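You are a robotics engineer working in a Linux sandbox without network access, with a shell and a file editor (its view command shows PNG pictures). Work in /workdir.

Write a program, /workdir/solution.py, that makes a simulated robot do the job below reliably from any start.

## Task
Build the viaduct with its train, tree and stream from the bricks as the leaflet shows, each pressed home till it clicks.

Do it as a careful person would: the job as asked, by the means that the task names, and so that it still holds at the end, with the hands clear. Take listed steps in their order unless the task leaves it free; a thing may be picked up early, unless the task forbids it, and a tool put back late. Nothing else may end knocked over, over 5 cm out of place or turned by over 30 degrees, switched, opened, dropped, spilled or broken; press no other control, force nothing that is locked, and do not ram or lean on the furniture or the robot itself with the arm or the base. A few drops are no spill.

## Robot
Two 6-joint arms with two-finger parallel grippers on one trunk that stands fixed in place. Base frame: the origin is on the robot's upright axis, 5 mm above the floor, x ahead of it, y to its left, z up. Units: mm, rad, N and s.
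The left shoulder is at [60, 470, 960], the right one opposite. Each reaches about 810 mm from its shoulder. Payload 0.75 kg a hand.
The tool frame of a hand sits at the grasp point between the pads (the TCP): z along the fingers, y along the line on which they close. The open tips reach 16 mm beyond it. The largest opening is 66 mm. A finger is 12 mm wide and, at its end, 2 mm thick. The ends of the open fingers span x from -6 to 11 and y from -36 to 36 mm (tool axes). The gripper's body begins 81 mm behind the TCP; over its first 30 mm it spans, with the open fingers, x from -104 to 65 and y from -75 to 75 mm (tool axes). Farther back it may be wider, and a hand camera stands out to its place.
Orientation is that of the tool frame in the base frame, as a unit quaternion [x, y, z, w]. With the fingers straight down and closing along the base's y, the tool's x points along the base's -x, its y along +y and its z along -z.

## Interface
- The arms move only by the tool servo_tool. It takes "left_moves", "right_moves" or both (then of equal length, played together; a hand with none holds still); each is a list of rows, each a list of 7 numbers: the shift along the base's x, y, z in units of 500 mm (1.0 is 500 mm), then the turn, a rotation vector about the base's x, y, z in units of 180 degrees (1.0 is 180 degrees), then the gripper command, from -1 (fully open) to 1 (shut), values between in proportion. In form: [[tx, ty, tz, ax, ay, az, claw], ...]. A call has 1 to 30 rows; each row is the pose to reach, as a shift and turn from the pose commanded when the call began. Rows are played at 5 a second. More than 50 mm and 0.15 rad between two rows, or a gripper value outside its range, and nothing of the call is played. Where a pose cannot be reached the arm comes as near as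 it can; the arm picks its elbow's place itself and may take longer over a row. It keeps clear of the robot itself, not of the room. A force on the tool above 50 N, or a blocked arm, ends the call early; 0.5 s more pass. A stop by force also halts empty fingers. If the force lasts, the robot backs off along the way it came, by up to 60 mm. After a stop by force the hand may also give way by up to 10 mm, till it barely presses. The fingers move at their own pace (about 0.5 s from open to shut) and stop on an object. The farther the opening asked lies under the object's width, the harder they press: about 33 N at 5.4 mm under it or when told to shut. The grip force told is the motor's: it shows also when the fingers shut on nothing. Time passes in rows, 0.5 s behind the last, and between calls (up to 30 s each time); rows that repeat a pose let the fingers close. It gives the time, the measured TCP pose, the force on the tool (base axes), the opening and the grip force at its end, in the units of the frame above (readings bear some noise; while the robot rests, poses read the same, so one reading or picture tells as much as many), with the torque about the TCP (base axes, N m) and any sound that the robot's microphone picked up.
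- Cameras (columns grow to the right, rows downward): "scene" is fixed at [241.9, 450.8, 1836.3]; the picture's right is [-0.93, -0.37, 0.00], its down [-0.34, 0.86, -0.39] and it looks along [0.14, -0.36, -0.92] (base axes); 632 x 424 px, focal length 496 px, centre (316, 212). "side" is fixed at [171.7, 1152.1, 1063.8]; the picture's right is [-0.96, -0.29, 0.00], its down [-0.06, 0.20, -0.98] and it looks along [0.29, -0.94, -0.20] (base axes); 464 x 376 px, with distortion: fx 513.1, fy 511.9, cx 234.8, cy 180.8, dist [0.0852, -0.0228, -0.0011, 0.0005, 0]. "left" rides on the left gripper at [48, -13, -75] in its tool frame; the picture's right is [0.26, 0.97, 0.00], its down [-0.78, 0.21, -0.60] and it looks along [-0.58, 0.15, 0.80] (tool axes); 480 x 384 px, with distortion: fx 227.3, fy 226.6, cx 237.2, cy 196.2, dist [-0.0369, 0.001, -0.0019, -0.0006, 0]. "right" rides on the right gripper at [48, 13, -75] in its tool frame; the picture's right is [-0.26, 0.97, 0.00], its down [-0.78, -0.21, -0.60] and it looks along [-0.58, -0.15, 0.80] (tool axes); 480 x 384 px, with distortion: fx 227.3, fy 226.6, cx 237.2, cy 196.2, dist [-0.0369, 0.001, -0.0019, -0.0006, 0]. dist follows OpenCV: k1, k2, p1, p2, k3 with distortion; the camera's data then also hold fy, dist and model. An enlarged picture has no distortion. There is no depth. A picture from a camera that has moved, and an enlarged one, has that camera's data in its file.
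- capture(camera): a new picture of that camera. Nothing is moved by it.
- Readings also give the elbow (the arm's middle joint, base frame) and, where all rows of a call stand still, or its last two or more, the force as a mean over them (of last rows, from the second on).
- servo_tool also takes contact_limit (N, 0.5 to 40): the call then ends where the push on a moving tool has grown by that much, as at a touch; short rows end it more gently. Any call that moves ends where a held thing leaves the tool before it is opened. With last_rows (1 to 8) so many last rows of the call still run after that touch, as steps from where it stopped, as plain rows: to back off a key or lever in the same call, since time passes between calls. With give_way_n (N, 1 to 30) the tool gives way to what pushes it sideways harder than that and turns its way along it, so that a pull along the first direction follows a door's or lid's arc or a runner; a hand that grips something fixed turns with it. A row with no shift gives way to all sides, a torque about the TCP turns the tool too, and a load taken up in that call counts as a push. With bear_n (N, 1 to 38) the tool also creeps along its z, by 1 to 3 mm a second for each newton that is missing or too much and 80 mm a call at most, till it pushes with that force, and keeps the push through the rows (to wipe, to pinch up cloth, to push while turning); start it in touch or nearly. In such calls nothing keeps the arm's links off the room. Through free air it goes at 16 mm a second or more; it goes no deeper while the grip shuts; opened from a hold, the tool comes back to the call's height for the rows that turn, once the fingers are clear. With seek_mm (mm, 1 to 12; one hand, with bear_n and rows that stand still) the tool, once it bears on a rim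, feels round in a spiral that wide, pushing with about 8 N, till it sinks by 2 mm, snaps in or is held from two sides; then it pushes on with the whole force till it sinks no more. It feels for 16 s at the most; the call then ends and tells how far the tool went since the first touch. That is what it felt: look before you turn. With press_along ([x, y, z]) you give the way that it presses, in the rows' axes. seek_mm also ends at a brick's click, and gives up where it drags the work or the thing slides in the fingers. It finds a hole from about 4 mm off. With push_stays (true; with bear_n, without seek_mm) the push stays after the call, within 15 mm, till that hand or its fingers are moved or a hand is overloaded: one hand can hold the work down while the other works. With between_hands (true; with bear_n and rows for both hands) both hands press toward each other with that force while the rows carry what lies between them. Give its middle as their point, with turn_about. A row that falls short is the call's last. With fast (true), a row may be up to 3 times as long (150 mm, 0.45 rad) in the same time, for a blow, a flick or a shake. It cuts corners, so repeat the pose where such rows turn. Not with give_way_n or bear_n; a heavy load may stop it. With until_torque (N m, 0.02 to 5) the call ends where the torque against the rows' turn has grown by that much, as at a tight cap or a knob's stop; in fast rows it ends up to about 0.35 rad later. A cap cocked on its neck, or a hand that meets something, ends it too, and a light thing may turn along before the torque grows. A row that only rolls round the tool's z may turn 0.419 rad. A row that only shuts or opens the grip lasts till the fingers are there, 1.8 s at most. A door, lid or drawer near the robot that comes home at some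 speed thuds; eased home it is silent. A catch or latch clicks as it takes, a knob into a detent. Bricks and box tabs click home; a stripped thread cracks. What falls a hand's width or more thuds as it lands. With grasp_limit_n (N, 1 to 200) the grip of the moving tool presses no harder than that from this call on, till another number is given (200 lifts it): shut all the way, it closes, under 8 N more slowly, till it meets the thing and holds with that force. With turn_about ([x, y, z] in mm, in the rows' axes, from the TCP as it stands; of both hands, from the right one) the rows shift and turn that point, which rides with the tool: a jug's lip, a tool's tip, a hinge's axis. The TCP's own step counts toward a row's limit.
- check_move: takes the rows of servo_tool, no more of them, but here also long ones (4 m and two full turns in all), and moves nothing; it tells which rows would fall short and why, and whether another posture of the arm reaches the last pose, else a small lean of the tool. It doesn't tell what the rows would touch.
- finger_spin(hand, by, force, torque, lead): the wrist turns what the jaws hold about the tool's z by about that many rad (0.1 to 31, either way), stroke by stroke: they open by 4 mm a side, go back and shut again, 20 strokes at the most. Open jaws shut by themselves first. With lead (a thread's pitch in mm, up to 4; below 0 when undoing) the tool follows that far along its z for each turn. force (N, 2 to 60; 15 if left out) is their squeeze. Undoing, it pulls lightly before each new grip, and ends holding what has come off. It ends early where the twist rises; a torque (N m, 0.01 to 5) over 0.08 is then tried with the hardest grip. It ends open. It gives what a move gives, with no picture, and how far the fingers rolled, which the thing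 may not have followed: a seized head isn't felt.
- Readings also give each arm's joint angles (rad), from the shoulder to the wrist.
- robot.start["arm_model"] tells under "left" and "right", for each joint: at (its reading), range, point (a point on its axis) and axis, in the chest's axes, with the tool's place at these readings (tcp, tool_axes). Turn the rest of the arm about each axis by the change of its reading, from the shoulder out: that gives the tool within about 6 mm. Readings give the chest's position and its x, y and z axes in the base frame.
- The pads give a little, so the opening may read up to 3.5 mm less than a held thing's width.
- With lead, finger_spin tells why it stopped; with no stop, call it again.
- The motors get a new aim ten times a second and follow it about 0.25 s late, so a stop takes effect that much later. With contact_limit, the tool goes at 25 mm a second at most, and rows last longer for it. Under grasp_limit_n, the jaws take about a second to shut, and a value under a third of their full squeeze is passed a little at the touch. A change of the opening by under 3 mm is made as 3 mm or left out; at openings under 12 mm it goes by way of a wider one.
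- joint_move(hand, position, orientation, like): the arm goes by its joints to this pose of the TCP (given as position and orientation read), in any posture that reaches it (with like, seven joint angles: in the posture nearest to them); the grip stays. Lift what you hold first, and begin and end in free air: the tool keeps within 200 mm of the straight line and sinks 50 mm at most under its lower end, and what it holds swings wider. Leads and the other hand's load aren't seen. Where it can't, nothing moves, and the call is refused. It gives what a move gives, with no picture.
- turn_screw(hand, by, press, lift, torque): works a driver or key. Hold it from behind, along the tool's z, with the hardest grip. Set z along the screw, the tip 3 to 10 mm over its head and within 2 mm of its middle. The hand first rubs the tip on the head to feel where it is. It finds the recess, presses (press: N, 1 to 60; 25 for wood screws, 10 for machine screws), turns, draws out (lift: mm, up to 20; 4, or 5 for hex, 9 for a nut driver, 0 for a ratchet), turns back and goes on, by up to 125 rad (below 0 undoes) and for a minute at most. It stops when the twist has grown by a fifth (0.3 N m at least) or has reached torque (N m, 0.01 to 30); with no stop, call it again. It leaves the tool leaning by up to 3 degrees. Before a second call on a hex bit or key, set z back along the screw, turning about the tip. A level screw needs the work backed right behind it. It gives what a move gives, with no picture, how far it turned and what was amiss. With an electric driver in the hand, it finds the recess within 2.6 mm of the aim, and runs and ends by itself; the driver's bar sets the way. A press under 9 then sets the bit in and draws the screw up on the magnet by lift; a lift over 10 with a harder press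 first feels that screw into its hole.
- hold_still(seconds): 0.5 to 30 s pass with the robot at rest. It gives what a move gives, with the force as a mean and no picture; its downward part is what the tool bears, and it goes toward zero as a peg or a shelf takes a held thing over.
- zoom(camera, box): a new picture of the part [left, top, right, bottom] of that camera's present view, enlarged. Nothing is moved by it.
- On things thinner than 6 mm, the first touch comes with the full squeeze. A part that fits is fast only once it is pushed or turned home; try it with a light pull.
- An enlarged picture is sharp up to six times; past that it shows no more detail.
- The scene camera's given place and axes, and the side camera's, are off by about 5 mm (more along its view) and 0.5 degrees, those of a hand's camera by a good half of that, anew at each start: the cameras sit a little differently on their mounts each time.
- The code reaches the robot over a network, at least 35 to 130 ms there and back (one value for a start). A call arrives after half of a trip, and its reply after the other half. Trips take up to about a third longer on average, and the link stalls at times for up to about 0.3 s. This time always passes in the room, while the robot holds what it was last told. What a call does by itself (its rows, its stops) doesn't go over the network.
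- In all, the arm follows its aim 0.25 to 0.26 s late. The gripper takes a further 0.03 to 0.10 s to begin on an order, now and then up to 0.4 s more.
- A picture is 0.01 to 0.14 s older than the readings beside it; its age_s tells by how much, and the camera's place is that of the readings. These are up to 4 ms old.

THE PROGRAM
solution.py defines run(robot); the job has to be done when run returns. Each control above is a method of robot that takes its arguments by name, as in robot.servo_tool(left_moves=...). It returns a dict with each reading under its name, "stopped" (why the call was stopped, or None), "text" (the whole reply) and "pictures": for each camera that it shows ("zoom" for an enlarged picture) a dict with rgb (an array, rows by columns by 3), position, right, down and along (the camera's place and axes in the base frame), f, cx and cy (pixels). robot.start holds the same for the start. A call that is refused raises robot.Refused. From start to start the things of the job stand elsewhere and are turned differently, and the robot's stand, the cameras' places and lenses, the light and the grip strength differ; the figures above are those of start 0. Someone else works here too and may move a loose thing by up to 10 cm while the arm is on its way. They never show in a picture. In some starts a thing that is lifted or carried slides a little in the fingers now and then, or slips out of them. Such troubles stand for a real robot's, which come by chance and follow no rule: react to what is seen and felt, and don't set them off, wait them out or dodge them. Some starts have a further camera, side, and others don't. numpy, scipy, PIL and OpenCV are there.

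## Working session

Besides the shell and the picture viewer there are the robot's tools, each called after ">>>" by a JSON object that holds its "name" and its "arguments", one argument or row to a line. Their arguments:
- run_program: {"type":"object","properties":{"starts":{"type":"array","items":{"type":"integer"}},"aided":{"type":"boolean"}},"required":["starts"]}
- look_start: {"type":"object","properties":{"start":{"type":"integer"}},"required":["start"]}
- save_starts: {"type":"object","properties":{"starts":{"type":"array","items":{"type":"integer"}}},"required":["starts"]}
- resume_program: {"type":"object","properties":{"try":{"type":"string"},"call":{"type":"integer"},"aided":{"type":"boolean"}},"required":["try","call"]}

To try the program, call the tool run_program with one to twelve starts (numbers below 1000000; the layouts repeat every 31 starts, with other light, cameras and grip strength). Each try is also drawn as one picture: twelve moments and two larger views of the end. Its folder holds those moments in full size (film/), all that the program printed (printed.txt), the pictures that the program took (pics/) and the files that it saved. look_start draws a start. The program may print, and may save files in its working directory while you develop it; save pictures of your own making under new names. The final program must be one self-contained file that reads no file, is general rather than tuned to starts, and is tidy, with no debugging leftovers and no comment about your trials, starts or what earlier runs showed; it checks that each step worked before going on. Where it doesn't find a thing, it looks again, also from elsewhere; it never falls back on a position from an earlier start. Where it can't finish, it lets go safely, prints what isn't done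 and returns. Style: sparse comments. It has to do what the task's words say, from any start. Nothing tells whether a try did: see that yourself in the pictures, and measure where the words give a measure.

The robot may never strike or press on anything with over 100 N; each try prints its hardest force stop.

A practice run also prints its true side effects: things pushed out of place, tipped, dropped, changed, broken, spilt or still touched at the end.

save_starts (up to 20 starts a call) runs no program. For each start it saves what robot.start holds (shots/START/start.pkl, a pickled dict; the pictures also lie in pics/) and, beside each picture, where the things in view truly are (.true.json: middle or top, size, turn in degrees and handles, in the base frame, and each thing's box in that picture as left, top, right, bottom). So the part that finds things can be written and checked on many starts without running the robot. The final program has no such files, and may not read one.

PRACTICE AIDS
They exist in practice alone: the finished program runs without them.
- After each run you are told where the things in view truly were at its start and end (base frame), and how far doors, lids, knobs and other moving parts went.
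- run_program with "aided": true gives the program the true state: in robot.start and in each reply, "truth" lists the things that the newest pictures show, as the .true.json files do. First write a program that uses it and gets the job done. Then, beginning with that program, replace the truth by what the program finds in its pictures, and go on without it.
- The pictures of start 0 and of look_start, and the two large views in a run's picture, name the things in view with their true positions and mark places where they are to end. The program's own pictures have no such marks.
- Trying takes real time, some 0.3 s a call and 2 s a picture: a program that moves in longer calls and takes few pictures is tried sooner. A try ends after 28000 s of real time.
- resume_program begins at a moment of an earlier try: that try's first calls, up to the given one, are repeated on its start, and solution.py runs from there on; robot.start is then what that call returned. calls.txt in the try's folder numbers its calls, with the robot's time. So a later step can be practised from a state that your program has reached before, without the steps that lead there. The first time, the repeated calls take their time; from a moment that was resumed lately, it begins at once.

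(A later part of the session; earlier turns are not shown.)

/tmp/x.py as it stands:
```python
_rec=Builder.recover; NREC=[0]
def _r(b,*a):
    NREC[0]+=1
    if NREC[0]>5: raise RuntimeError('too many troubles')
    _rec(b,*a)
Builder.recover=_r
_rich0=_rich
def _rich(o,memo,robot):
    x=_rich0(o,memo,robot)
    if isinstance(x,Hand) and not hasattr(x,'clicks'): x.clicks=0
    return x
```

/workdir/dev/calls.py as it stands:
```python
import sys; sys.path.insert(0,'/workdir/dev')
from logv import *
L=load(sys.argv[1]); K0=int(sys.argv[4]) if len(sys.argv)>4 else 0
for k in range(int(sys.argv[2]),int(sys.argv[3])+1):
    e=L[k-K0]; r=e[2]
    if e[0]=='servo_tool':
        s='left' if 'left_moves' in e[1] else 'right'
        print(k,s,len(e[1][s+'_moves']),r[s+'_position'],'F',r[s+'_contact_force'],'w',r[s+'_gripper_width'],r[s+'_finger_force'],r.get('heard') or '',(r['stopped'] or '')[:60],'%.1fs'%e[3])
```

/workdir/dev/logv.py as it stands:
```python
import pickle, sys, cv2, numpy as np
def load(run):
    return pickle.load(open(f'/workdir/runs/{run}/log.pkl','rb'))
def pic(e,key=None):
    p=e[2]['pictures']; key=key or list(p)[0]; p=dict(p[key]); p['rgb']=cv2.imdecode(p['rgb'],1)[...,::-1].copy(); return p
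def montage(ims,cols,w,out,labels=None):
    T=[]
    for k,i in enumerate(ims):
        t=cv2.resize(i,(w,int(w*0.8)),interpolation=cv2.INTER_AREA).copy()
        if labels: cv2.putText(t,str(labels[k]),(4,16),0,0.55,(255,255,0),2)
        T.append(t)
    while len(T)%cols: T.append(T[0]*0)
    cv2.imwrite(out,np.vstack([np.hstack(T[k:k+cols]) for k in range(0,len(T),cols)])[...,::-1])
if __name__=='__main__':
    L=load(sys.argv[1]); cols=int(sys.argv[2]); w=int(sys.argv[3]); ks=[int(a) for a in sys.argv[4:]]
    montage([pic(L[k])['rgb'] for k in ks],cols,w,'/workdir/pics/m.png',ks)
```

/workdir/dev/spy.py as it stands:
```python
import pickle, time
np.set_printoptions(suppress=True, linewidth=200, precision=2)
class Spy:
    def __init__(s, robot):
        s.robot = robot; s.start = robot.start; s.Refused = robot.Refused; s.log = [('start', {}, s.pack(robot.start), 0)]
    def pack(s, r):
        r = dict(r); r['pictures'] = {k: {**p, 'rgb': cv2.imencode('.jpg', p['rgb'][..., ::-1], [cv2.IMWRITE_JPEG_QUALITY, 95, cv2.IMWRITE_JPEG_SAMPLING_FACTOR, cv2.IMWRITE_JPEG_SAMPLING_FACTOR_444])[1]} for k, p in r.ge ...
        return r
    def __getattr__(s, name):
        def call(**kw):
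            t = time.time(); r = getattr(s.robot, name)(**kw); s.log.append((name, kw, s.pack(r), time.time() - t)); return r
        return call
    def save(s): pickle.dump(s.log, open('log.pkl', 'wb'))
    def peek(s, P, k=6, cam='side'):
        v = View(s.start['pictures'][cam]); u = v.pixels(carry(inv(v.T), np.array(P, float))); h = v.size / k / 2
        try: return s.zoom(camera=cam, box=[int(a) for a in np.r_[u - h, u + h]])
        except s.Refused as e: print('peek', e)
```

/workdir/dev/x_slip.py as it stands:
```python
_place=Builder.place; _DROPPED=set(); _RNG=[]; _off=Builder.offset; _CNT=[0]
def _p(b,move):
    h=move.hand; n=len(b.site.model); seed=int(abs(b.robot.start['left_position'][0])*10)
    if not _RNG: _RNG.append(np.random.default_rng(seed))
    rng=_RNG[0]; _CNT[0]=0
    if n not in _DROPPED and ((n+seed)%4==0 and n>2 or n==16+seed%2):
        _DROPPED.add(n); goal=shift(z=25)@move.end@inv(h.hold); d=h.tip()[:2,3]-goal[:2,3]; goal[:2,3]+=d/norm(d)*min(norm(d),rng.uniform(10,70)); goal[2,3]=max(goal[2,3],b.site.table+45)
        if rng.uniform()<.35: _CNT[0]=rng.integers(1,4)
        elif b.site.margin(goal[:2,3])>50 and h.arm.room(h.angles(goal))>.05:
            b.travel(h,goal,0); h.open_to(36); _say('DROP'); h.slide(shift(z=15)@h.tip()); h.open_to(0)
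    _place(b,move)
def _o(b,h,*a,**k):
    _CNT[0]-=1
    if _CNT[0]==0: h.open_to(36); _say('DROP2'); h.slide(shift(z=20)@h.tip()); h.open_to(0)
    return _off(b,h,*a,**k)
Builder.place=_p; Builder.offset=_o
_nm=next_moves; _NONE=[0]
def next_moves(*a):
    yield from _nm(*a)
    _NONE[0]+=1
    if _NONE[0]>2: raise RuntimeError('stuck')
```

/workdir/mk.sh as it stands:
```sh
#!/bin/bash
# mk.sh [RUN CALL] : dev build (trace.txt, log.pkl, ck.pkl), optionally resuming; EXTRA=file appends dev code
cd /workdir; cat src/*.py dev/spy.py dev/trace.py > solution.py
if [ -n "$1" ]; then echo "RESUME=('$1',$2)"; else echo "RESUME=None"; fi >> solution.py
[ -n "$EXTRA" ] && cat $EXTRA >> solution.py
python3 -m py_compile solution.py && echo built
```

```bash
cd /workdir && tail -16 runs/031_start120/trace.txt | cut -c1-120; python3 dev/calls.py 031_start120 484 517 467 | cut -c1-100; for r in runs/0{22,23,24,27,30}*; do awk -v r=${r: -3} '/== /{n=$3 $4} /! .*pop/{print n}' $r/trace.txt; done | sort | uniq -c
```

```text
#479   off [ 0.92  0.56  6.74  0.19 -0.12  0.27] hold [ 1.2  0.2 10.4] sh 0.87 base [381.1 104.8] F 2.0
#481   off [-0.09 -0.83  2.9  -0.74 -0.05 -0.04] hold [ 1.1  0.2 10.4] sh 0.87 base [380.7 104.8] F 5.0
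#482   ! click None
#482   press 18.8 18
#485   gap 0.2/0.0 sh 0.94
#488   reach [ 1.1  0.7 -0.4]
#490   press 24 18
#496   reach [-0.5 -0.2 -1. ]
#498   press 24 18
#503   reach [-0.1 -0.8  0.2]
#505   press 24 18
#510   reach [-0.3 -0.2  0. ]
#512   ! click None
#512   press 24 19
#514 unclicked 0
#517 END real=104
484 left 3 [340.8, 68.9, 831.5] F [-0.3, -0.8, -2.9] w 40.0 0.1   1.0s
486 left 30 [339.3, 69.5, 827.2] F [0.3, -0.9, 2.7] w 40.0 0.0   6.1s
488 left 3 [339.0, 70.2, 812.7] F [0.5, -1.1, 1.1] w 0.0 24.6   1.1s
489 left 3 [338.9, 69.8, 803.5] F [-1.4, 0.7, 4.5] w 0.0 25.0   1.5s
490 left 6 [338.7, 70.0, 803.3] F [-0.3, 1.2, 1.5] w 0.0 24.9   4.1s
491 left 3 [338.1, 70.2, 826.6] F [-0.1, 0.1, -3.5] w 0.0 25.2   1.7s
492 left 1 [338.0, 70.1, 827.7] F [1.4, -2.1, -2.4] w 40.0 0.1   0.8s
493 left 30 [369.5, 160.6, 798.0] F [0.1, -1.5, 2.0] w 40.0 0.1   5.8s
494 left 1 [369.3, 160.7, 794.7] F [0.8, -0.4, 2.1] w 40.0 0.0   0.9s
496 left 3 [369.4, 160.5, 781.3] F [0.8, -1.0, 3.1] w 0.0 25.7   1.1s
497 left 3 [369.7, 160.3, 773.5] F [-0.5, 0.1, 6.1] w 0.0 25.6   1.4s
498 left 6 [369.6, 160.4, 773.3] F [1.2, -0.9, 0.8] w 0.0 25.5   3.9s
499 left 3 [370.5, 160.6, 796.7] F [0.8, -1.2, -4.1] w 0.0 25.7   1.7s
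500 left 1 [370.2, 161.5, 796.6] F [-0.2, -0.6, -3.7] w 40.0 0.1   0.9s
501 left 19 [398.4, 110.7, 896.0] F [-2.2, 2.0, 1.0] w 40.0 0.1   4.1s
503 left 3 [399.9, 109.1, 884.8] F [0.7, -0.9, 2.1] w 0.0 25.7   1.1s
504 left 3 [399.6, 109.7, 874.3] F [0.7, -1.1, 1.8] w 0.0 25.8   1.1s
505 left 6 [399.6, 109.9, 873.8] F [0.7, -0.7, 2.3] w 0.0 25.3   5.9s
506 left 3 [399.2, 110.4, 897.5] F [0.1, -0.2, -3.5] w 0.0 25.9   2.3s
507 left 1 [399.0, 110.3, 898.4] F [0.6, 0.2, -2.5] w 40.0 0.1   0.9s
508 left 26 [393.6, 71.6, 891.9] F [-4.8, 6.9, 0.1] w 40.0 0.1   5.4s
510 left 3 [393.0, 71.5, 878.7] F [0.7, -1.5, 1.5] w 0.0 26.3   1.8s
511 left 3 [393.0, 71.5, 868.6] F [1.0, -1.3, 2.5] w 0.0 25.5   1.0s
512 left 6 [393.1, 71.6, 868.2] F [-1.0, 0.7, 3.0] w 0.0 25.4 click  3.8s
513 left 3 [392.6, 71.7, 891.0] F [0.5, -0.5, -2.6] w 0.0 25.8   1.8s
514 left 1 [392.9, 71.2, 892.7] F [-0.8, 0.7, -2.8] w 40.0 0.0   0.8s
515 left 3 [393.1, 70.3, 929.8] F [-0.1, -0.5, -2.6] w 40.0 0.0   1.1s
517 left 14 [61.7, 246.0, 1029.2] F [-0.5, -3.3, 2.0] w 66.0 0.2   3.1s
      4 ('arch',4)
      3 ('beigebrick',
      2 ('blueplate',
      2 ('brownround
     10 ('greybrick',
      2 ('limeround
      2 ('redbrick',
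      2 ('redslope',
      1 ('whiteplate',
```

```bash
cd /workdir && cat dev/x_limit.py; cat dev/x_slip.py dev/x_limit.py > /tmp/x.py; sed -i 's/>8/>22/' /tmp/x.py; tail -5 /tmp/x.py; EXTRA=/tmp/x.py ./mk.sh
```

```text
_rec=Builder.recover; NREC=[0]
def _r(b,*a):
    NREC[0]+=1
    if NREC[0]>8: raise RuntimeError('too many troubles')
    _rec(b,*a)
Builder.recover=_r
def _r(b,*a):
    NREC[0]+=1
    if NREC[0]>22: raise RuntimeError('too many troubles')
    _rec(b,*a)
Builder.recover=_r
built
```

>>> {"name": "run_program", "arguments": {
  "starts": [111,113,116,130,131,132,133,134],
  "aided": true
}}

```text
start 111: the program ran to its end; ended at 1157 s after 939 calls; force stops 0; side effects: none; picture: runs/032_start111/film.png
truly, at the start (base frame, mm): green base plate middle [336.0, 59.0, 757.0], turned 91.0 degrees; beige two-by-two brick middle [441.0, 138.0, 764.0], turned 174.0 degrees; beige two-by-two brick middle [267.0, -245.0, 764.0], turned 52.0 degrees; beige two-by-two brick middle [573.0, -137.0, 764.0], turned 102.0 degrees; grey two-by-two brick middle [537.0, -16.0, 764.0], turned 30.0 degrees; grey two-by-two brick middle [407.0, -176.0, 764.0], turned -110.0 degrees; grey two-by-two brick middle [590.0, 54.0, 764.0], turned 1.0 degrees; beige two-by-six arch brick middle [342.0, -184.0, 764.0], turned -95.0 degrees; beige two-by-six arch brick middle [286.0, -116.0, 764.0], turned -97.0 degrees; dark grey two-by-four building plate middle [479.0, 319.0, 757.0], turned 124.0 degrees; dark grey two-by-four building plate middle [388.0, 385.0, 757.0], turned -92.0 degrees; dark grey two-by-four building plate middle [579.0, 235.0, 757.0], turned -68.0 degrees; black two-by-four brick middle [469.0, -142.0, 764.0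], turned 87.0 degrees; yellow two-by-three brick middle [338.0, 325.0, 764.0], turned -4.0 degrees; red two-by-two brick middle [518.0, -218.0, 764.0], turned 121.0 degrees; red two-by-two sloped brick middle [563.0, 345.0, 764.0], turned -42.0 degrees
truly, at the end (base frame, mm): green base plate middle [361.0, 55.0, 757.0], turned 90.0 degrees; beige two-by-two brick middle [377.0, 151.0, 770.0], turned 90.0 degrees; beige two-by-two brick middle [377.0, 55.0, 770.0], turned -90.0 degrees; beige two-by-two brick middle [377.0, -41.0, 770.0], turned -180.0 degrees; grey two-by-two brick middle [377.0, 151.0, 789.0], turned 90.0 degrees; grey two-by-two brick middle [377.0, 55.0, 789.0], turned 0.0 degrees; grey two-by-two brick middle [377.0, -41.0, 789.0], turned 0.0 degrees; beige two-by-six arch brick middle [377.0, 7.0, 809.0], turned 90.0 degrees; beige two-by-six arch brick middle [377.0, 103.0, 808.0], turned -90.0 degrees; dark grey two-by-four building plate middle [377.0, 119.0, 821.0], turned -90.0 degrees; dark grey two-by-four building plate middle [377.0, 71.0, 826.0], turned -90.0 degrees; dark grey two-by-four building plate middle [377.0, -9.0, 821.0], turned -90.0 degrees; black two-by-four brick middle [377.0, 38.0, 838.0], turned 90.0 degrees; yellow two-by-three brick middle [377.0, 111.0, 841.0], turned -90.0 degrees; red two-by-two brick middle [518.0, -218.0, 764.0], turned 121.0 degrees; red two-by-two sloped brick middle [563.0, 345.0, 764.0], turned -42.0 degrees
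While pressing the grey brick home: it is not on its studs. Looking again.
While setting the black brick in place: the base plate is not where it was. Looking again.
While setting the black brick in place: the base plate is not where it was. Looking again.
While setting the black brick in place: the base plate is not where it was. Looking again.
While setting the black brick in place: the base plate is not where it was. Looking again.
While setting the black brick in place: the base plate is not where it was. Looking again.
While setting the black brick in place: the base plate is not where it was. Looking again.
While setting the black brick in place: the base plate is not where it was. Looking again.
While setting the black brick in place: the base plate is not where it was. Looking again.
While setting the black brick in place: the base plate is not where it was. Looking again.
While setting the black brick in place: the base plate is not where it was. Looking again.
While setting the black brick in place: the base plate is not where it was. Looking again.
While setting the black brick in place: the base plate is not where it was. Looking again.
While setting the black brick in place: the base plate is not where it was. Looking again.
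While setting the black brick in place: the base plate is not where it was. Looking again.
While setting the black brick in place: the base plate is not where it was. Looking again.
While setting the black brick in place: the base plate is not where it was. Looking again.
Not finished: setting the black brick in place failed. Still to add: black brick, red brick, red slope, white plate, blue plate, brown round brick, lime round brick.
2 of the pieces in the model did not click home.

start 113: the program ran to its end; ended at 839 s after 768 calls; force stops 0; side effects: viaduct on the floor; picture: runs/032_start113/film.png
truly, at the start (base frame, mm): green base plate middle [370.0, 60.0, 741.0], turned 95.0 degrees; beige two-by-two brick middle [568.0, 281.0, 747.0], turned 21.0 degrees; beige two-by-two brick middle [465.0, -177.0, 747.0], turned 91.0 degrees; beige two-by-two brick middle [460.0, -117.0, 747.0], turned 28.0 degrees; grey two-by-two brick middle [460.0, 143.0, 747.0], turned -21.0 degrees; grey two-by-two brick middle [531.0, -52.0, 747.0], turned 107.0 degrees; grey two-by-two brick middle [577.0, 106.0, 747.0], turned 96.0 degrees; beige two-by-six arch brick middle [404.0, -194.0, 747.0], turned -84.0 degrees; beige two-by-six arch brick middle [336.0, -137.0, 747.0], turned -86.0 degrees; dark grey two-by-four building plate middle [566.0, 396.0, 741.0], turned 171.0 degrees; dark grey two-by-four building plate middle [410.0, 345.0, 741.0], turned 160.0 degrees; dark grey two-by-four building plate middle [488.0, 363.0, 741.0], turned 101.0 degrees; black two-by-four brick middle [585.0, -124.0, 747.0], turned -6.0 degrees; yellow two-by-three brick middle [486.0, 266.0, 747.0], turned -93.0 degrees; red two-by-two brick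 middle [486.0, -241.0, 747.0], turned -45.0 degrees; red two-by-two sloped brick middle [348.0, 207.0, 747.0], turned -69.0 degrees
truly, at the end (base frame, mm): green base plate middle [362.0, 55.0, 741.0], turned 94.0 degrees; beige two-by-two brick middle [370.0, 151.0, 754.0], turned -86.0 degrees; beige two-by-two brick middle [385.0, -40.0, 754.0], turned -176.0 degrees; beige two-by-two brick middle [378.0, 56.0, 754.0], turned -176.0 degrees; grey two-by-two brick middle [370.0, 151.0, 773.0], turned 4.0 degrees; grey two-by-two brick middle [385.0, -40.0, 773.0], turned 4.0 degrees; grey two-by-two brick middle [378.0, 56.0, 773.0], turned 94.0 degrees; beige two-by-six arch brick middle [381.0, 8.0, 792.0], turned -86.0 degrees; beige two-by-six arch brick middle [374.0, 104.0, 792.0], turned -86.0 degrees; dark grey two-by-four building plate middle [382.0, -8.0, 805.0], turned 94.0 degrees; dark grey two-by-four building plate middle [373.0, 120.0, 805.0], turned 94.0 degrees; dark grey two-by-four building plate middle [377.0, 56.0, 805.0], turned 94.0 degrees; black two-by-four brick middle [379.0, 40.0, 818.0], turned 94.0 degrees; yellow two-by-three brick middle [373.0, 112.0, 818.0], turned 94.0 degrees; red two-by-two brick middle [367.0, 389.0, 4.0], turned -35.0 degrees; red two-by-two sloped brick middle [348.0, 207.0, 747.0], turned -69.0 degrees
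While pressing the grey brick home: it is not on its studs. Looking again.
While setting the grey brick in place: the grey brick is not where it was. Looking again.
While pressing the deck plate home: it is not on its studs. Looking again.
While setting the deck plate in place: the studs seen belong to another piece. Looking again.
While pressing the red brick home: it is not on its studs. Looking again.
While setting the red brick in place: the studs seen belong to another piece. Looking again.
While setting the red brick in place: none is seen within reach. Looking again.
While setting the red brick in place: none is seen within reach. Looking again.
EXC t_moves(self.site, self.hands)), None)
  File "solution.py", line 2030, in next_moves
    if _NONE[0]>2: raise RuntimeError('stuck')
                   ^^^^^^^^^^^^^^^^^^^^^^^^^^^
RuntimeError: stuck

start 116: the program ran to its end; ended at 1030 s after 895 calls; force stops 0; side effects: none; picture: runs/032_start116/film.png
truly, at the start (base frame, mm): green base plate middle [371.0, 91.0, 746.0], turned 91.0 degrees; beige two-by-two brick middle [457.0, 260.0, 752.0], turned 66.0 degrees; beige two-by-two brick middle [330.0, -232.0, 752.0], turned 91.0 degrees; beige two-by-two brick middle [557.0, -43.0, 752.0], turned 62.0 degrees; grey two-by-two brick middle [538.0, 173.0, 752.0], turned 155.0 degrees; grey two-by-two brick middle [581.0, -185.0, 752.0], turned 25.0 degrees; grey two-by-two brick middle [607.0, 118.0, 752.0], turned -79.0 degrees; beige two-by-six arch brick middle [385.0, -164.0, 752.0], turned -89.0 degrees; beige two-by-six arch brick middle [322.0, -102.0, 752.0], turned -91.0 degrees; dark grey two-by-four building plate middle [536.0, 384.0, 746.0], turned -168.0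 degrees; dark grey two-by-four building plate middle [336.0, 378.0, 746.0], turned 77.0 degrees; dark grey two-by-four building plate middle [512.0, 309.0, 746.0], turned -92.0 degrees; black two-by-four brick middle [480.0, -96.0, 752.0], turned -168.0 degrees; yellow two-by-three brick middle [333.0, 238.0, 752.0], turned -14.0 degrees; red two-by-two brick middle [484.0, -210.0, 752.0], turned -37.0 degrees; red two-by-two sloped brick middle [591.0, 307.0, 752.0], turned -160.0 degrees
truly, at the end (base frame, mm): green base plate middle [383.0, 89.0, 746.0], turned 90.0 degrees; beige two-by-two brick middle [398.0, 185.0, 759.0], turned 90.0 degrees; beige two-by-two brick middle [399.0, 89.0, 759.0], turned 0.0 degrees; beige two-by-two brick middle [399.0, -7.0, 759.0], turned 90.0 degrees; grey two-by-two brick middle [398.0, 185.0, 778.0], turned -180.0 degrees; grey two-by-two brick middle [399.0, -7.0, 778.0], turned 0.0 degrees; grey two-by-two brick middle [399.0, 89.0, 778.0], turned -90.0 degrees; beige two-by-six arch brick middle [399.0, 41.0, 797.0], turned -90.0 degrees; beige two-by-six arch brick middle [398.0, 137.0, 797.0], turned -90.0 degrees; dark grey two-by-four building plate middle [398.0, 89.0, 810.0], turned -90.0 degrees; dark grey two-by-four building plate middle [398.0, 153.0, 810.0], turned 90.0 degrees; dark grey two-by-four building plate middle [399.0, 25.0, 810.0], turned -90.0 degrees; black two-by-four brick middle [398.0, 73.0, 823.0], turned -90.0 degrees; yellow two-by-three brick middle [398.0, 145.0, 823.0], turned -90.0 degrees; red two-by-two brick middle [398.0, 89.0, 842.0], turned 0.0 degrees; red two-by-two sloped brick middle [398.0, 57.0, 842.0], turned -90.0 degrees
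While pressing the grey brick home: it is not on its studs. Looking again.
While setting the deck plate in place: the deck plate is not where it was. Looking again.
While pressing the red brick home: it is not on its studs. Looking again.
While pressing the brown round brick home: it is not on its studs. Looking again.
While setting the brown round brick in place: the studs seen belong to another piece. Looking again.

start 130: the program ran to its end; ended at 990 s after 895 calls; force stops 0; side effects: viaduct on the floor; picture: runs/032_start130/film.png
truly, at the start (base frame, mm): green base plate middle [395.0, 207.0, 747.0], turned 72.0 degrees; beige two-by-two brick middle [602.0, 364.0, 753.0], turned -157.0 degrees; beige two-by-two brick middle [376.0, 30.0, 753.0], turned -11.0 degrees; beige two-by-two brick middle [555.0, -153.0, 753.0], turned 74.0 degrees; grey two-by-two brick middle [618.0, 98.0, 753.0], turned 53.0 degrees; grey two-by-two brick middle [439.0, -14.0, 753.0], turned -88.0 degrees; grey two-by-two brick middle [558.0, 136.0, 753.0], turned 172.0 degrees; beige two-by-six arch brick middle [372.0, -101.0, 753.0], turned -95.0 degrees; beige two-by-six arch brick middle [307.0, 28.0, 753.0], turned 88.0 degrees; dark grey two-by-four building plate middle [495.0, 426.0, 747.0], turned 86.0 degrees; dark grey two-by-four building plate middle [432.0, 432.0, 747.0], turned -99.0 degrees; dark grey two-by-four building plate middle [563.0, 436.0, 747.0], turned -17.0 degrees; black two-by-four brick middle [555.0, -79.0, 753.0], turned 105.0 degrees; yellow two-by-three brick middle [355.0, 377.0, 753.0], turned -19.0 degrees; red two-by-two brick middle [445.0, -90.0, 753.0], turned -14.0 degrees; red two-by-two sloped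 brick middle [612.0, 309.0, 753.0], turned 91.0 degrees
truly, at the end (base frame, mm): 
While pressing the arch home: it is not on its studs. Looking again.
While setting the arch in place: the arch is not where it was. Looking again.
While pressing the yellow brick home: it is not on its studs. Looking again.
While setting the yellow brick in place: the yellow brick is not where it was. Looking again.
While setting the yellow brick in place: the fingers did not get hold of it. Looking again.
While setting the yellow brick in place: the fingers did not get hold of it. Looking again.
While setting the yellow brick in place: the fingers did not get hold of it. Looking again.
While setting the yellow brick in place: the fingers did not get hold of it. Looking again.
While setting the yellow brick in place: the fingers did not get hold of it. Looking again.
While setting the yellow brick in place: the fingers did not get hold of it. Looking again.
While setting the yellow brick in place: the fingers did not get hold of it. Looking again.
While setting the yellow brick in place: the fingers did not get hold of it. Looking again.
While setting the yellow brick in place: the fingers did not get hold of it. Looking again.
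While setting the yellow brick in place: the fingers did not get hold of it. Looking again.
While setting the yellow brick in place: the fingers did not get hold of it. Looking again.
While setting the yellow brick in place: the fingers did not get hold of it. Looking again.
While setting the yellow brick in place: the fingers did not get hold of it. Looking again.
While setting the yellow brick in place: the fingers did not get hold of it. Looking again.
While setting the yellow brick in place: the fingers did not get hold of it. Looking again.
Not finished: setting the yellow brick in place failed. Still to add: yellow brick, black brick, red brick, red slope, white plate, blue plate, brown round brick, lime round brick.

start 131: the program ran to its end; ended at 1123 s after 999 calls; force stops 0; side effects: none; picture: runs/032_start131/film.png
truly, at the start (base frame, mm): green base plate middle [367.0, 49.0, 754.0], turned 84.0 degrees; beige two-by-two brick middle [602.0, 215.0, 760.0], turned 170.0 degrees; beige two-by-two brick middle [454.0, -161.0, 760.0], turned -156.0 degrees; beige two-by-two brick middle [338.0, -99.0, 760.0], turned 110.0 degrees; grey two-by-two brick middle [584.0, 37.0, 760.0], turned -150.0 degrees; grey two-by-two brick middle [284.0, 61.0, 760.0], turned -105.0 degrees; grey two-by-two brick middle [593.0, -53.0, 760.0], turned 57.0 degrees; beige two-by-six arch brick middle [350.0, -257.0, 760.0], turned 154.0 degrees; beige two-by-six arch brick middle [300.0, -159.0, 760.0], turned -3.0 degrees; dark grey two-by-four building plate middle [628.0, 313.0, 754.0], turned 97.0 degrees; dark grey two-by-four building plate middle [438.0, 319.0, 754.0], turned -96.0 degrees; dark grey two-by-four building plate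 middle [507.0, 206.0, 754.0], turned 1.0 degrees; black two-by-four brick middle [576.0, -125.0, 760.0], turned -33.0 degrees; yellow two-by-three brick middle [355.0, 342.0, 760.0], turned -94.0 degrees; red two-by-two brick middle [252.0, -235.0, 760.0], turned 54.0 degrees; red two-by-two sloped brick middle [356.0, 271.0, 760.0], turned -84.0 degrees
truly, at the end (base frame, mm): green base plate middle [367.0, 51.0, 754.0], turned 85.0 degrees; beige two-by-two brick middle [391.0, 145.0, 767.0], turned 85.0 degrees; beige two-by-two brick middle [374.0, -46.0, 767.0], turned 175.0 degrees; beige two-by-two brick middle [383.0, 49.0, 767.0], turned 85.0 degrees; grey two-by-two brick middle [383.0, 49.0, 786.0], turned -95.0 degrees; grey two-by-two brick middle [391.0, 145.0, 786.0], turned 175.0 degrees; grey two-by-two brick middle [374.0, -46.0, 786.0], turned 85.0 degrees; beige two-by-six arch brick middle [387.0, 97.0, 805.0], turned 85.0 degrees; beige two-by-six arch brick middle [378.0, 1.0, 805.0], turned 85.0 degrees; dark grey two-by-four building plate middle [377.0, -15.0, 818.0], turned 85.0 degrees; dark grey two-by-four building plate middle [388.0, 113.0, 818.0], turned 85.0 degrees; dark grey two-by-four building plate middle [383.0, 49.0, 818.0], turned 85.0 degrees; black two-by-four brick middle [381.0, 33.0, 831.0], turned 85.0 degrees; yellow two-by-three brick middle [387.0, 105.0, 831.0], turned 85.0 degrees; red two-by-two brick middle [383.0, 49.0, 850.0], turned -95.0 degrees; red two-by-two sloped brick middle [380.0, 17.0, 850.0], turned -95.0 degrees
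While pressing the grey brick home: it is not on its studs. Looking again.
While setting the grey brick in place: the studs seen belong to another piece. Looking again.
While pressing the arch home: it is not on its studs. Looking again.
While setting the arch in place: the arch is not where it was. Looking again.
While pressing the yellow brick home: it is not on its studs. Looking again.
While setting the yellow brick in place: the yellow brick is not where it was. Looking again.
While pressing the white plate home: it is not on its studs. Looking again.
While setting the white plate in place: the studs seen belong to another piece. Looking again.
While setting the white plate in place: none is seen within reach. Looking again.
While setting the white plate in place: none is seen within reach. Looking again.

start 132: the program ran to its end; ended at 813 s after 677 calls; force stops 0; side effects: none; picture: runs/032_start132/film.png
truly, at the start (base frame, mm): green base plate middle [414.0, -39.0, 754.0], turned 77.0 degrees; beige two-by-two brick middle [389.0, 115.0, 760.0], turned -9.0 degrees; beige two-by-two brick middle [308.0, -298.0, 760.0], turned 59.0 degrees; beige two-by-two brick middle [533.0, -229.0, 760.0], turned -17.0 degrees; grey two-by-two brick middle [564.0, -4.0, 760.0], turned 24.0 degrees; grey two-by-two brick middle [550.0, -399.0, 760.0], turned 12.0 degrees; grey two-by-two brick middle [595.0, -178.0, 760.0], turned -45.0 degrees; beige two-by-six arch brick middle [365.0, -290.0, 760.0], turned -103.0 degrees; beige two-by-six arch brick middle [319.0, -215.0, 760.0], turned -105.0 degrees; dark grey two-by-four building plate middle [696.0, 181.0, 754.0], turned -45.0 degrees; dark grey two-by-four building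 plate middle [550.0, 264.0, 754.0], turned -24.0 degrees; dark grey two-by-four building plate middle [491.0, 134.0, 754.0], turned 45.0 degrees; black two-by-four brick middle [531.0, -297.0, 760.0], turned -86.0 degrees; yellow two-by-three brick middle [441.0, 252.0, 760.0], turned -101.0 degrees; red two-by-two brick middle [474.0, -382.0, 760.0], turned -60.0 degrees; red two-by-two sloped brick middle [391.0, 179.0, 760.0], turned 170.0 degrees
truly, at the end (base frame, mm): green base plate middle [403.0, -40.0, 754.0], turned 77.0 degrees; beige two-by-two brick middle [440.0, 50.0, 766.0], turned 77.0 degrees; beige two-by-two brick middle [397.0, -137.0, 766.0], turned -103.0 degrees; beige two-by-two brick middle [418.0, -44.0, 766.0], turned -13.0 degrees; grey two-by-two brick middle [397.0, -137.0, 786.0], turned -13.0 degrees; grey two-by-two brick middle [418.0, -44.0, 786.0], turned 167.0 degrees; grey two-by-two brick middle [440.0, 50.0, 786.0], turned -13.0 degrees; beige two-by-six arch brick middle [407.0, -91.0, 805.0], turned 77.0 degrees; beige two-by-six arch brick middle [429.0, 3.0, 805.0], turned 77.0 degrees; dark grey two-by-four building plate middle [404.0, -106.0, 818.0], turned -103.0 degrees; dark grey two-by-four building plate middle [432.0, 19.0, 818.0], turned -103.0 degrees; dark grey two-by-four building plate middle [418.0, -44.0, 818.0], turned 77.0 degrees; black two-by-four brick middle [415.0, -59.0, 830.0], turned -103.0 degrees; yellow two-by-three brick middle [431.0, 11.0, 830.0], turned -103.0 degrees; red two-by-two brick middle [418.0, -44.0, 850.0], turned -103.0 degrees; red two-by-two sloped brick middle [411.0, -75.0, 850.0], turned -103.0 degrees
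While pressing the deck plate home: it is not on its studs. Looking again.
While setting the blue plate in place: no studs where the blue plate should be. Looking again.
While pressing the brown round brick home: it is not on its studs. Looking again.
While setting the brown round brick in place: the brown round brick is not where it was. Looking again.

start 133: the program ran to its end; ended at 770 s after 670 calls; force stops 0; side effects: none; picture: runs/032_start133/film.png
truly, at the start (base frame, mm): green base plate middle [333.0, 216.0, 742.0], turned 99.0 degrees; beige two-by-two brick middle [309.0, 379.0, 748.0], turned -132.0 degrees; beige two-by-two brick middle [579.0, -77.0, 748.0], turned -164.0 degrees; beige two-by-two brick middle [491.0, 77.0, 748.0], turned 88.0 degrees; grey two-by-two brick middle [490.0, 308.0, 748.0], turned -41.0 degrees; grey two-by-two brick middle [587.0, -9.0, 748.0], turned 78.0 degrees; grey two-by-two brick middle [432.0, 309.0, 748.0], turned 39.0 degrees; beige two-by-six arch brick middle [367.0, -75.0, 748.0], turned 177.0 degrees; beige two-by-six arch brick middle [304.0, 10.0, 748.0], turned -39.0 degrees; dark grey two-by-four building plate middle [280.0, 524.0, 742.0], turned -82.0 degrees; dark grey two-by-four building plate middle [516.0, 551.0, 742.0], turned -36.0 degrees; dark grey two-by-four building plate middle [440.0, 453.0, 742.0], turned -83.0 degrees; black two-by-four brick middle [588.0, 50.0, 748.0], turned 7.0 degrees; yellow two-by-three brick middle [412.0, 551.0, 748.0], turned -86.0 degrees; red two-by-two brick middle [484.0, -81.0, 748.0], turned -108.0 degrees; red two-by-two sloped brick middle [232.0, 374.0, 748.0], turned -146.0 degrees
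truly, at the end (base frame, mm): green base plate middle [316.0, 236.0, 742.0], turned 102.0 degrees; beige two-by-two brick middle [320.0, 139.0, 755.0], turned -78.0 degrees; beige two-by-two brick middle [281.0, 327.0, 755.0], turned -168.0 degrees; beige two-by-two brick middle [300.0, 233.0, 755.0], turned -168.0 degrees; grey two-by-two brick middle [320.0, 139.0, 774.0], turned 102.0 degrees; grey two-by-two brick middle [281.0, 327.0, 774.0], turned 102.0 degrees; grey two-by-two brick middle [300.0, 233.0, 774.0], turned 102.0 degrees; beige two-by-six arch brick middle [291.0, 280.0, 793.0], turned -78.0 degrees; beige two-by-six arch brick middle [310.0, 186.0, 793.0], turned -78.0 degrees; dark grey two-by-four building plate middle [300.0, 233.0, 806.0], turned 102.0 degrees; dark grey two-by-four building plate middle [288.0, 295.0, 806.0], turned -78.0 degrees; dark grey two-by-four building plate middle [314.0, 170.0, 806.0], turned 102.0 degrees; black two-by-four brick middle [297.0, 248.0, 819.0], turned -78.0 degrees; yellow two-by-three brick middle [312.0, 178.0, 819.0], turned 102.0 degrees; red two-by-two brick middle [301.0, 233.0, 838.0], turned 12.0 degrees; red two-by-two sloped brick middle [313.0, 304.0, 754.0], turned -119.0 degrees
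While setting the beige brick in place: no studs where the beige brick should be. Looking again.
While pressing the beige brick home: it is not on its studs. Looking again.
While pressing the red slope home: it is not on its studs. Looking again.
While setting the red slope in place: no studs where the red slope should be. Looking again.
While setting the red slope in place: the fingers did not get hold of it. Looking again.
While setting the red slope in place: stopped in row 3 (left hand): the held thing left the tool; the commanded pose is now the measured one. Looking again.
While setting the red slope in place: none is seen within reach. Looking again.
While setting the red slope in place: none is seen within reach. Looking again.
EXC t_moves(self.site, self.hands)), None)
  File "solution.py", line 2030, in next_moves
    if _NONE[0]>2: raise RuntimeError('stuck')
                   ^^^^^^^^^^^^^^^^^^^^^^^^^^^
RuntimeError: stuck

start 134: the program ran to its end; ended at 1059 s after 850 calls; force stops 0; side effects: none; picture: runs/032_start134/film.png
truly, at the start (base frame, mm): green base plate middle [331.0, 165.0, 742.0], turned 58.0 degrees; beige two-by-two brick middle [529.0, 288.0, 748.0], turned -113.0 degrees; beige two-by-two brick middle [537.0, -200.0, 748.0], turned -13.0 degrees; beige two-by-two brick middle [286.0, -128.0, 748.0], turned 71.0 degrees; grey two-by-two brick middle [501.0, 75.0, 748.0], turned -170.0 degrees; grey two-by-two brick middle [275.0, -188.0, 748.0], turned -76.0 degrees; grey two-by-two brick middle [466.0, 125.0, 748.0], turned 89.0 degrees; beige two-by-six arch brick middle [523.0, -98.0, 748.0], turned -77.0 degrees; beige two-by-six arch brick middle [298.0, -26.0, 748.0], turned -63.0 degrees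; dark grey two-by-four building plate middle [543.0, 397.0, 742.0], turned 2.0 degrees; dark grey two-by-four building plate middle [553.0, 454.0, 742.0], turned 179.0 degrees; dark grey two-by-four building plate middle [429.0, 440.0, 742.0], turned -10.0 degrees; black two-by-four brick middle [383.0, -161.0, 748.0], turned 43.0 degrees; yellow two-by-three brick middle [295.0, 422.0, 748.0], turned -89.0 degrees; red two-by-two brick middle [475.0, -183.0, 748.0], turned -30.0 degrees; red two-by-two sloped brick middle [301.0, 367.0, 748.0], turned -9.0 degrees
truly, at the end (base frame, mm): green base plate middle [320.0, 173.0, 742.0], turned 59.0 degrees; beige two-by-two brick middle [257.0, 99.0, 755.0], turned -31.0 degrees; beige two-by-two brick middle [356.0, 264.0, 755.0], turned 59.0 degrees; beige two-by-two brick middle [307.0, 181.0, 755.0], turned 59.0 degrees; grey two-by-two brick middle [307.0, 181.0, 774.0], turned 149.0 degrees; grey two-by-two brick middle [356.0, 264.0, 774.0], turned -31.0 degrees; grey two-by-two brick middle [257.0, 99.0, 774.0], turned -31.0 degrees; beige two-by-six arch brick middle [331.0, 222.0, 793.0], turned 59.0 degrees; beige two-by-six arch brick middle [282.0, 140.0, 793.0], turned -121.0 degrees; dark grey two-by-four building plate middle [307.0, 181.0, 806.0], turned -121.0 degrees; dark grey two-by-four building plate middle [340.0, 236.0, 806.0], turned 59.0 degrees; dark grey two-by-four building plate middle [274.0, 126.0, 806.0], turned 59.0 degrees; black two-by-four brick middle [315.0, 195.0, 819.0], turned -121.0 degrees; yellow two-by-three brick middle [278.0, 133.0, 819.0], turned 59.0 degrees; red two-by-two brick middle [307.0, 181.0, 838.0], turned -31.0 degrees; red two-by-two sloped brick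 middle [323.0, 209.0, 838.0], turned 59.0 degrees
While pressing the grey brick home: it is not on its studs. Looking again.
While pressing the white plate home: it is not on its studs. Looking again.
While pressing the brown round brick home: it is not on its studs. Looking again.
While setting the brown round brick in place: the studs seen belong to another piece. Looking again.
```

```bash
cd /workdir && ls && wc -l src/* && cat mk.sh && ls runs 2>/dev/null | tail -20
```

```text
__pycache__
dev
mk.sh
pics
runs
shots
solution.py
src
start0
  226 src/a_base.py
  198 src/b_vision.py
  264 src/c_arm.py
  383 src/d_survey.py
  185 src/e_sight.py
  256 src/f_plan.py
  398 src/g_build.py
 1910 total
#!/bin/bash
# mk.sh [RUN CALL] : dev build (trace.txt, log.pkl, ck.pkl), optionally resuming; EXTRA=file appends dev code
cd /workdir; cat src/*.py dev/spy.py dev/trace.py > solution.py
if [ -n "$1" ]; then echo "RESUME=('$1',$2)"; else echo "RESUME=None"; fi >> solution.py
[ -n "$EXTRA" ] && cat $EXTRA >> solution.py
python3 -m py_compile solution.py && echo built
030_start119
030_start120
030_start121
030_start122
030_start123
030_start124
030_start125
030_start126
030_start127
030_start128
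030_start129
031_start120
032_start111
032_start113
032_start116
032_start130
032_start131
032_start132
032_start133
032_start134
```

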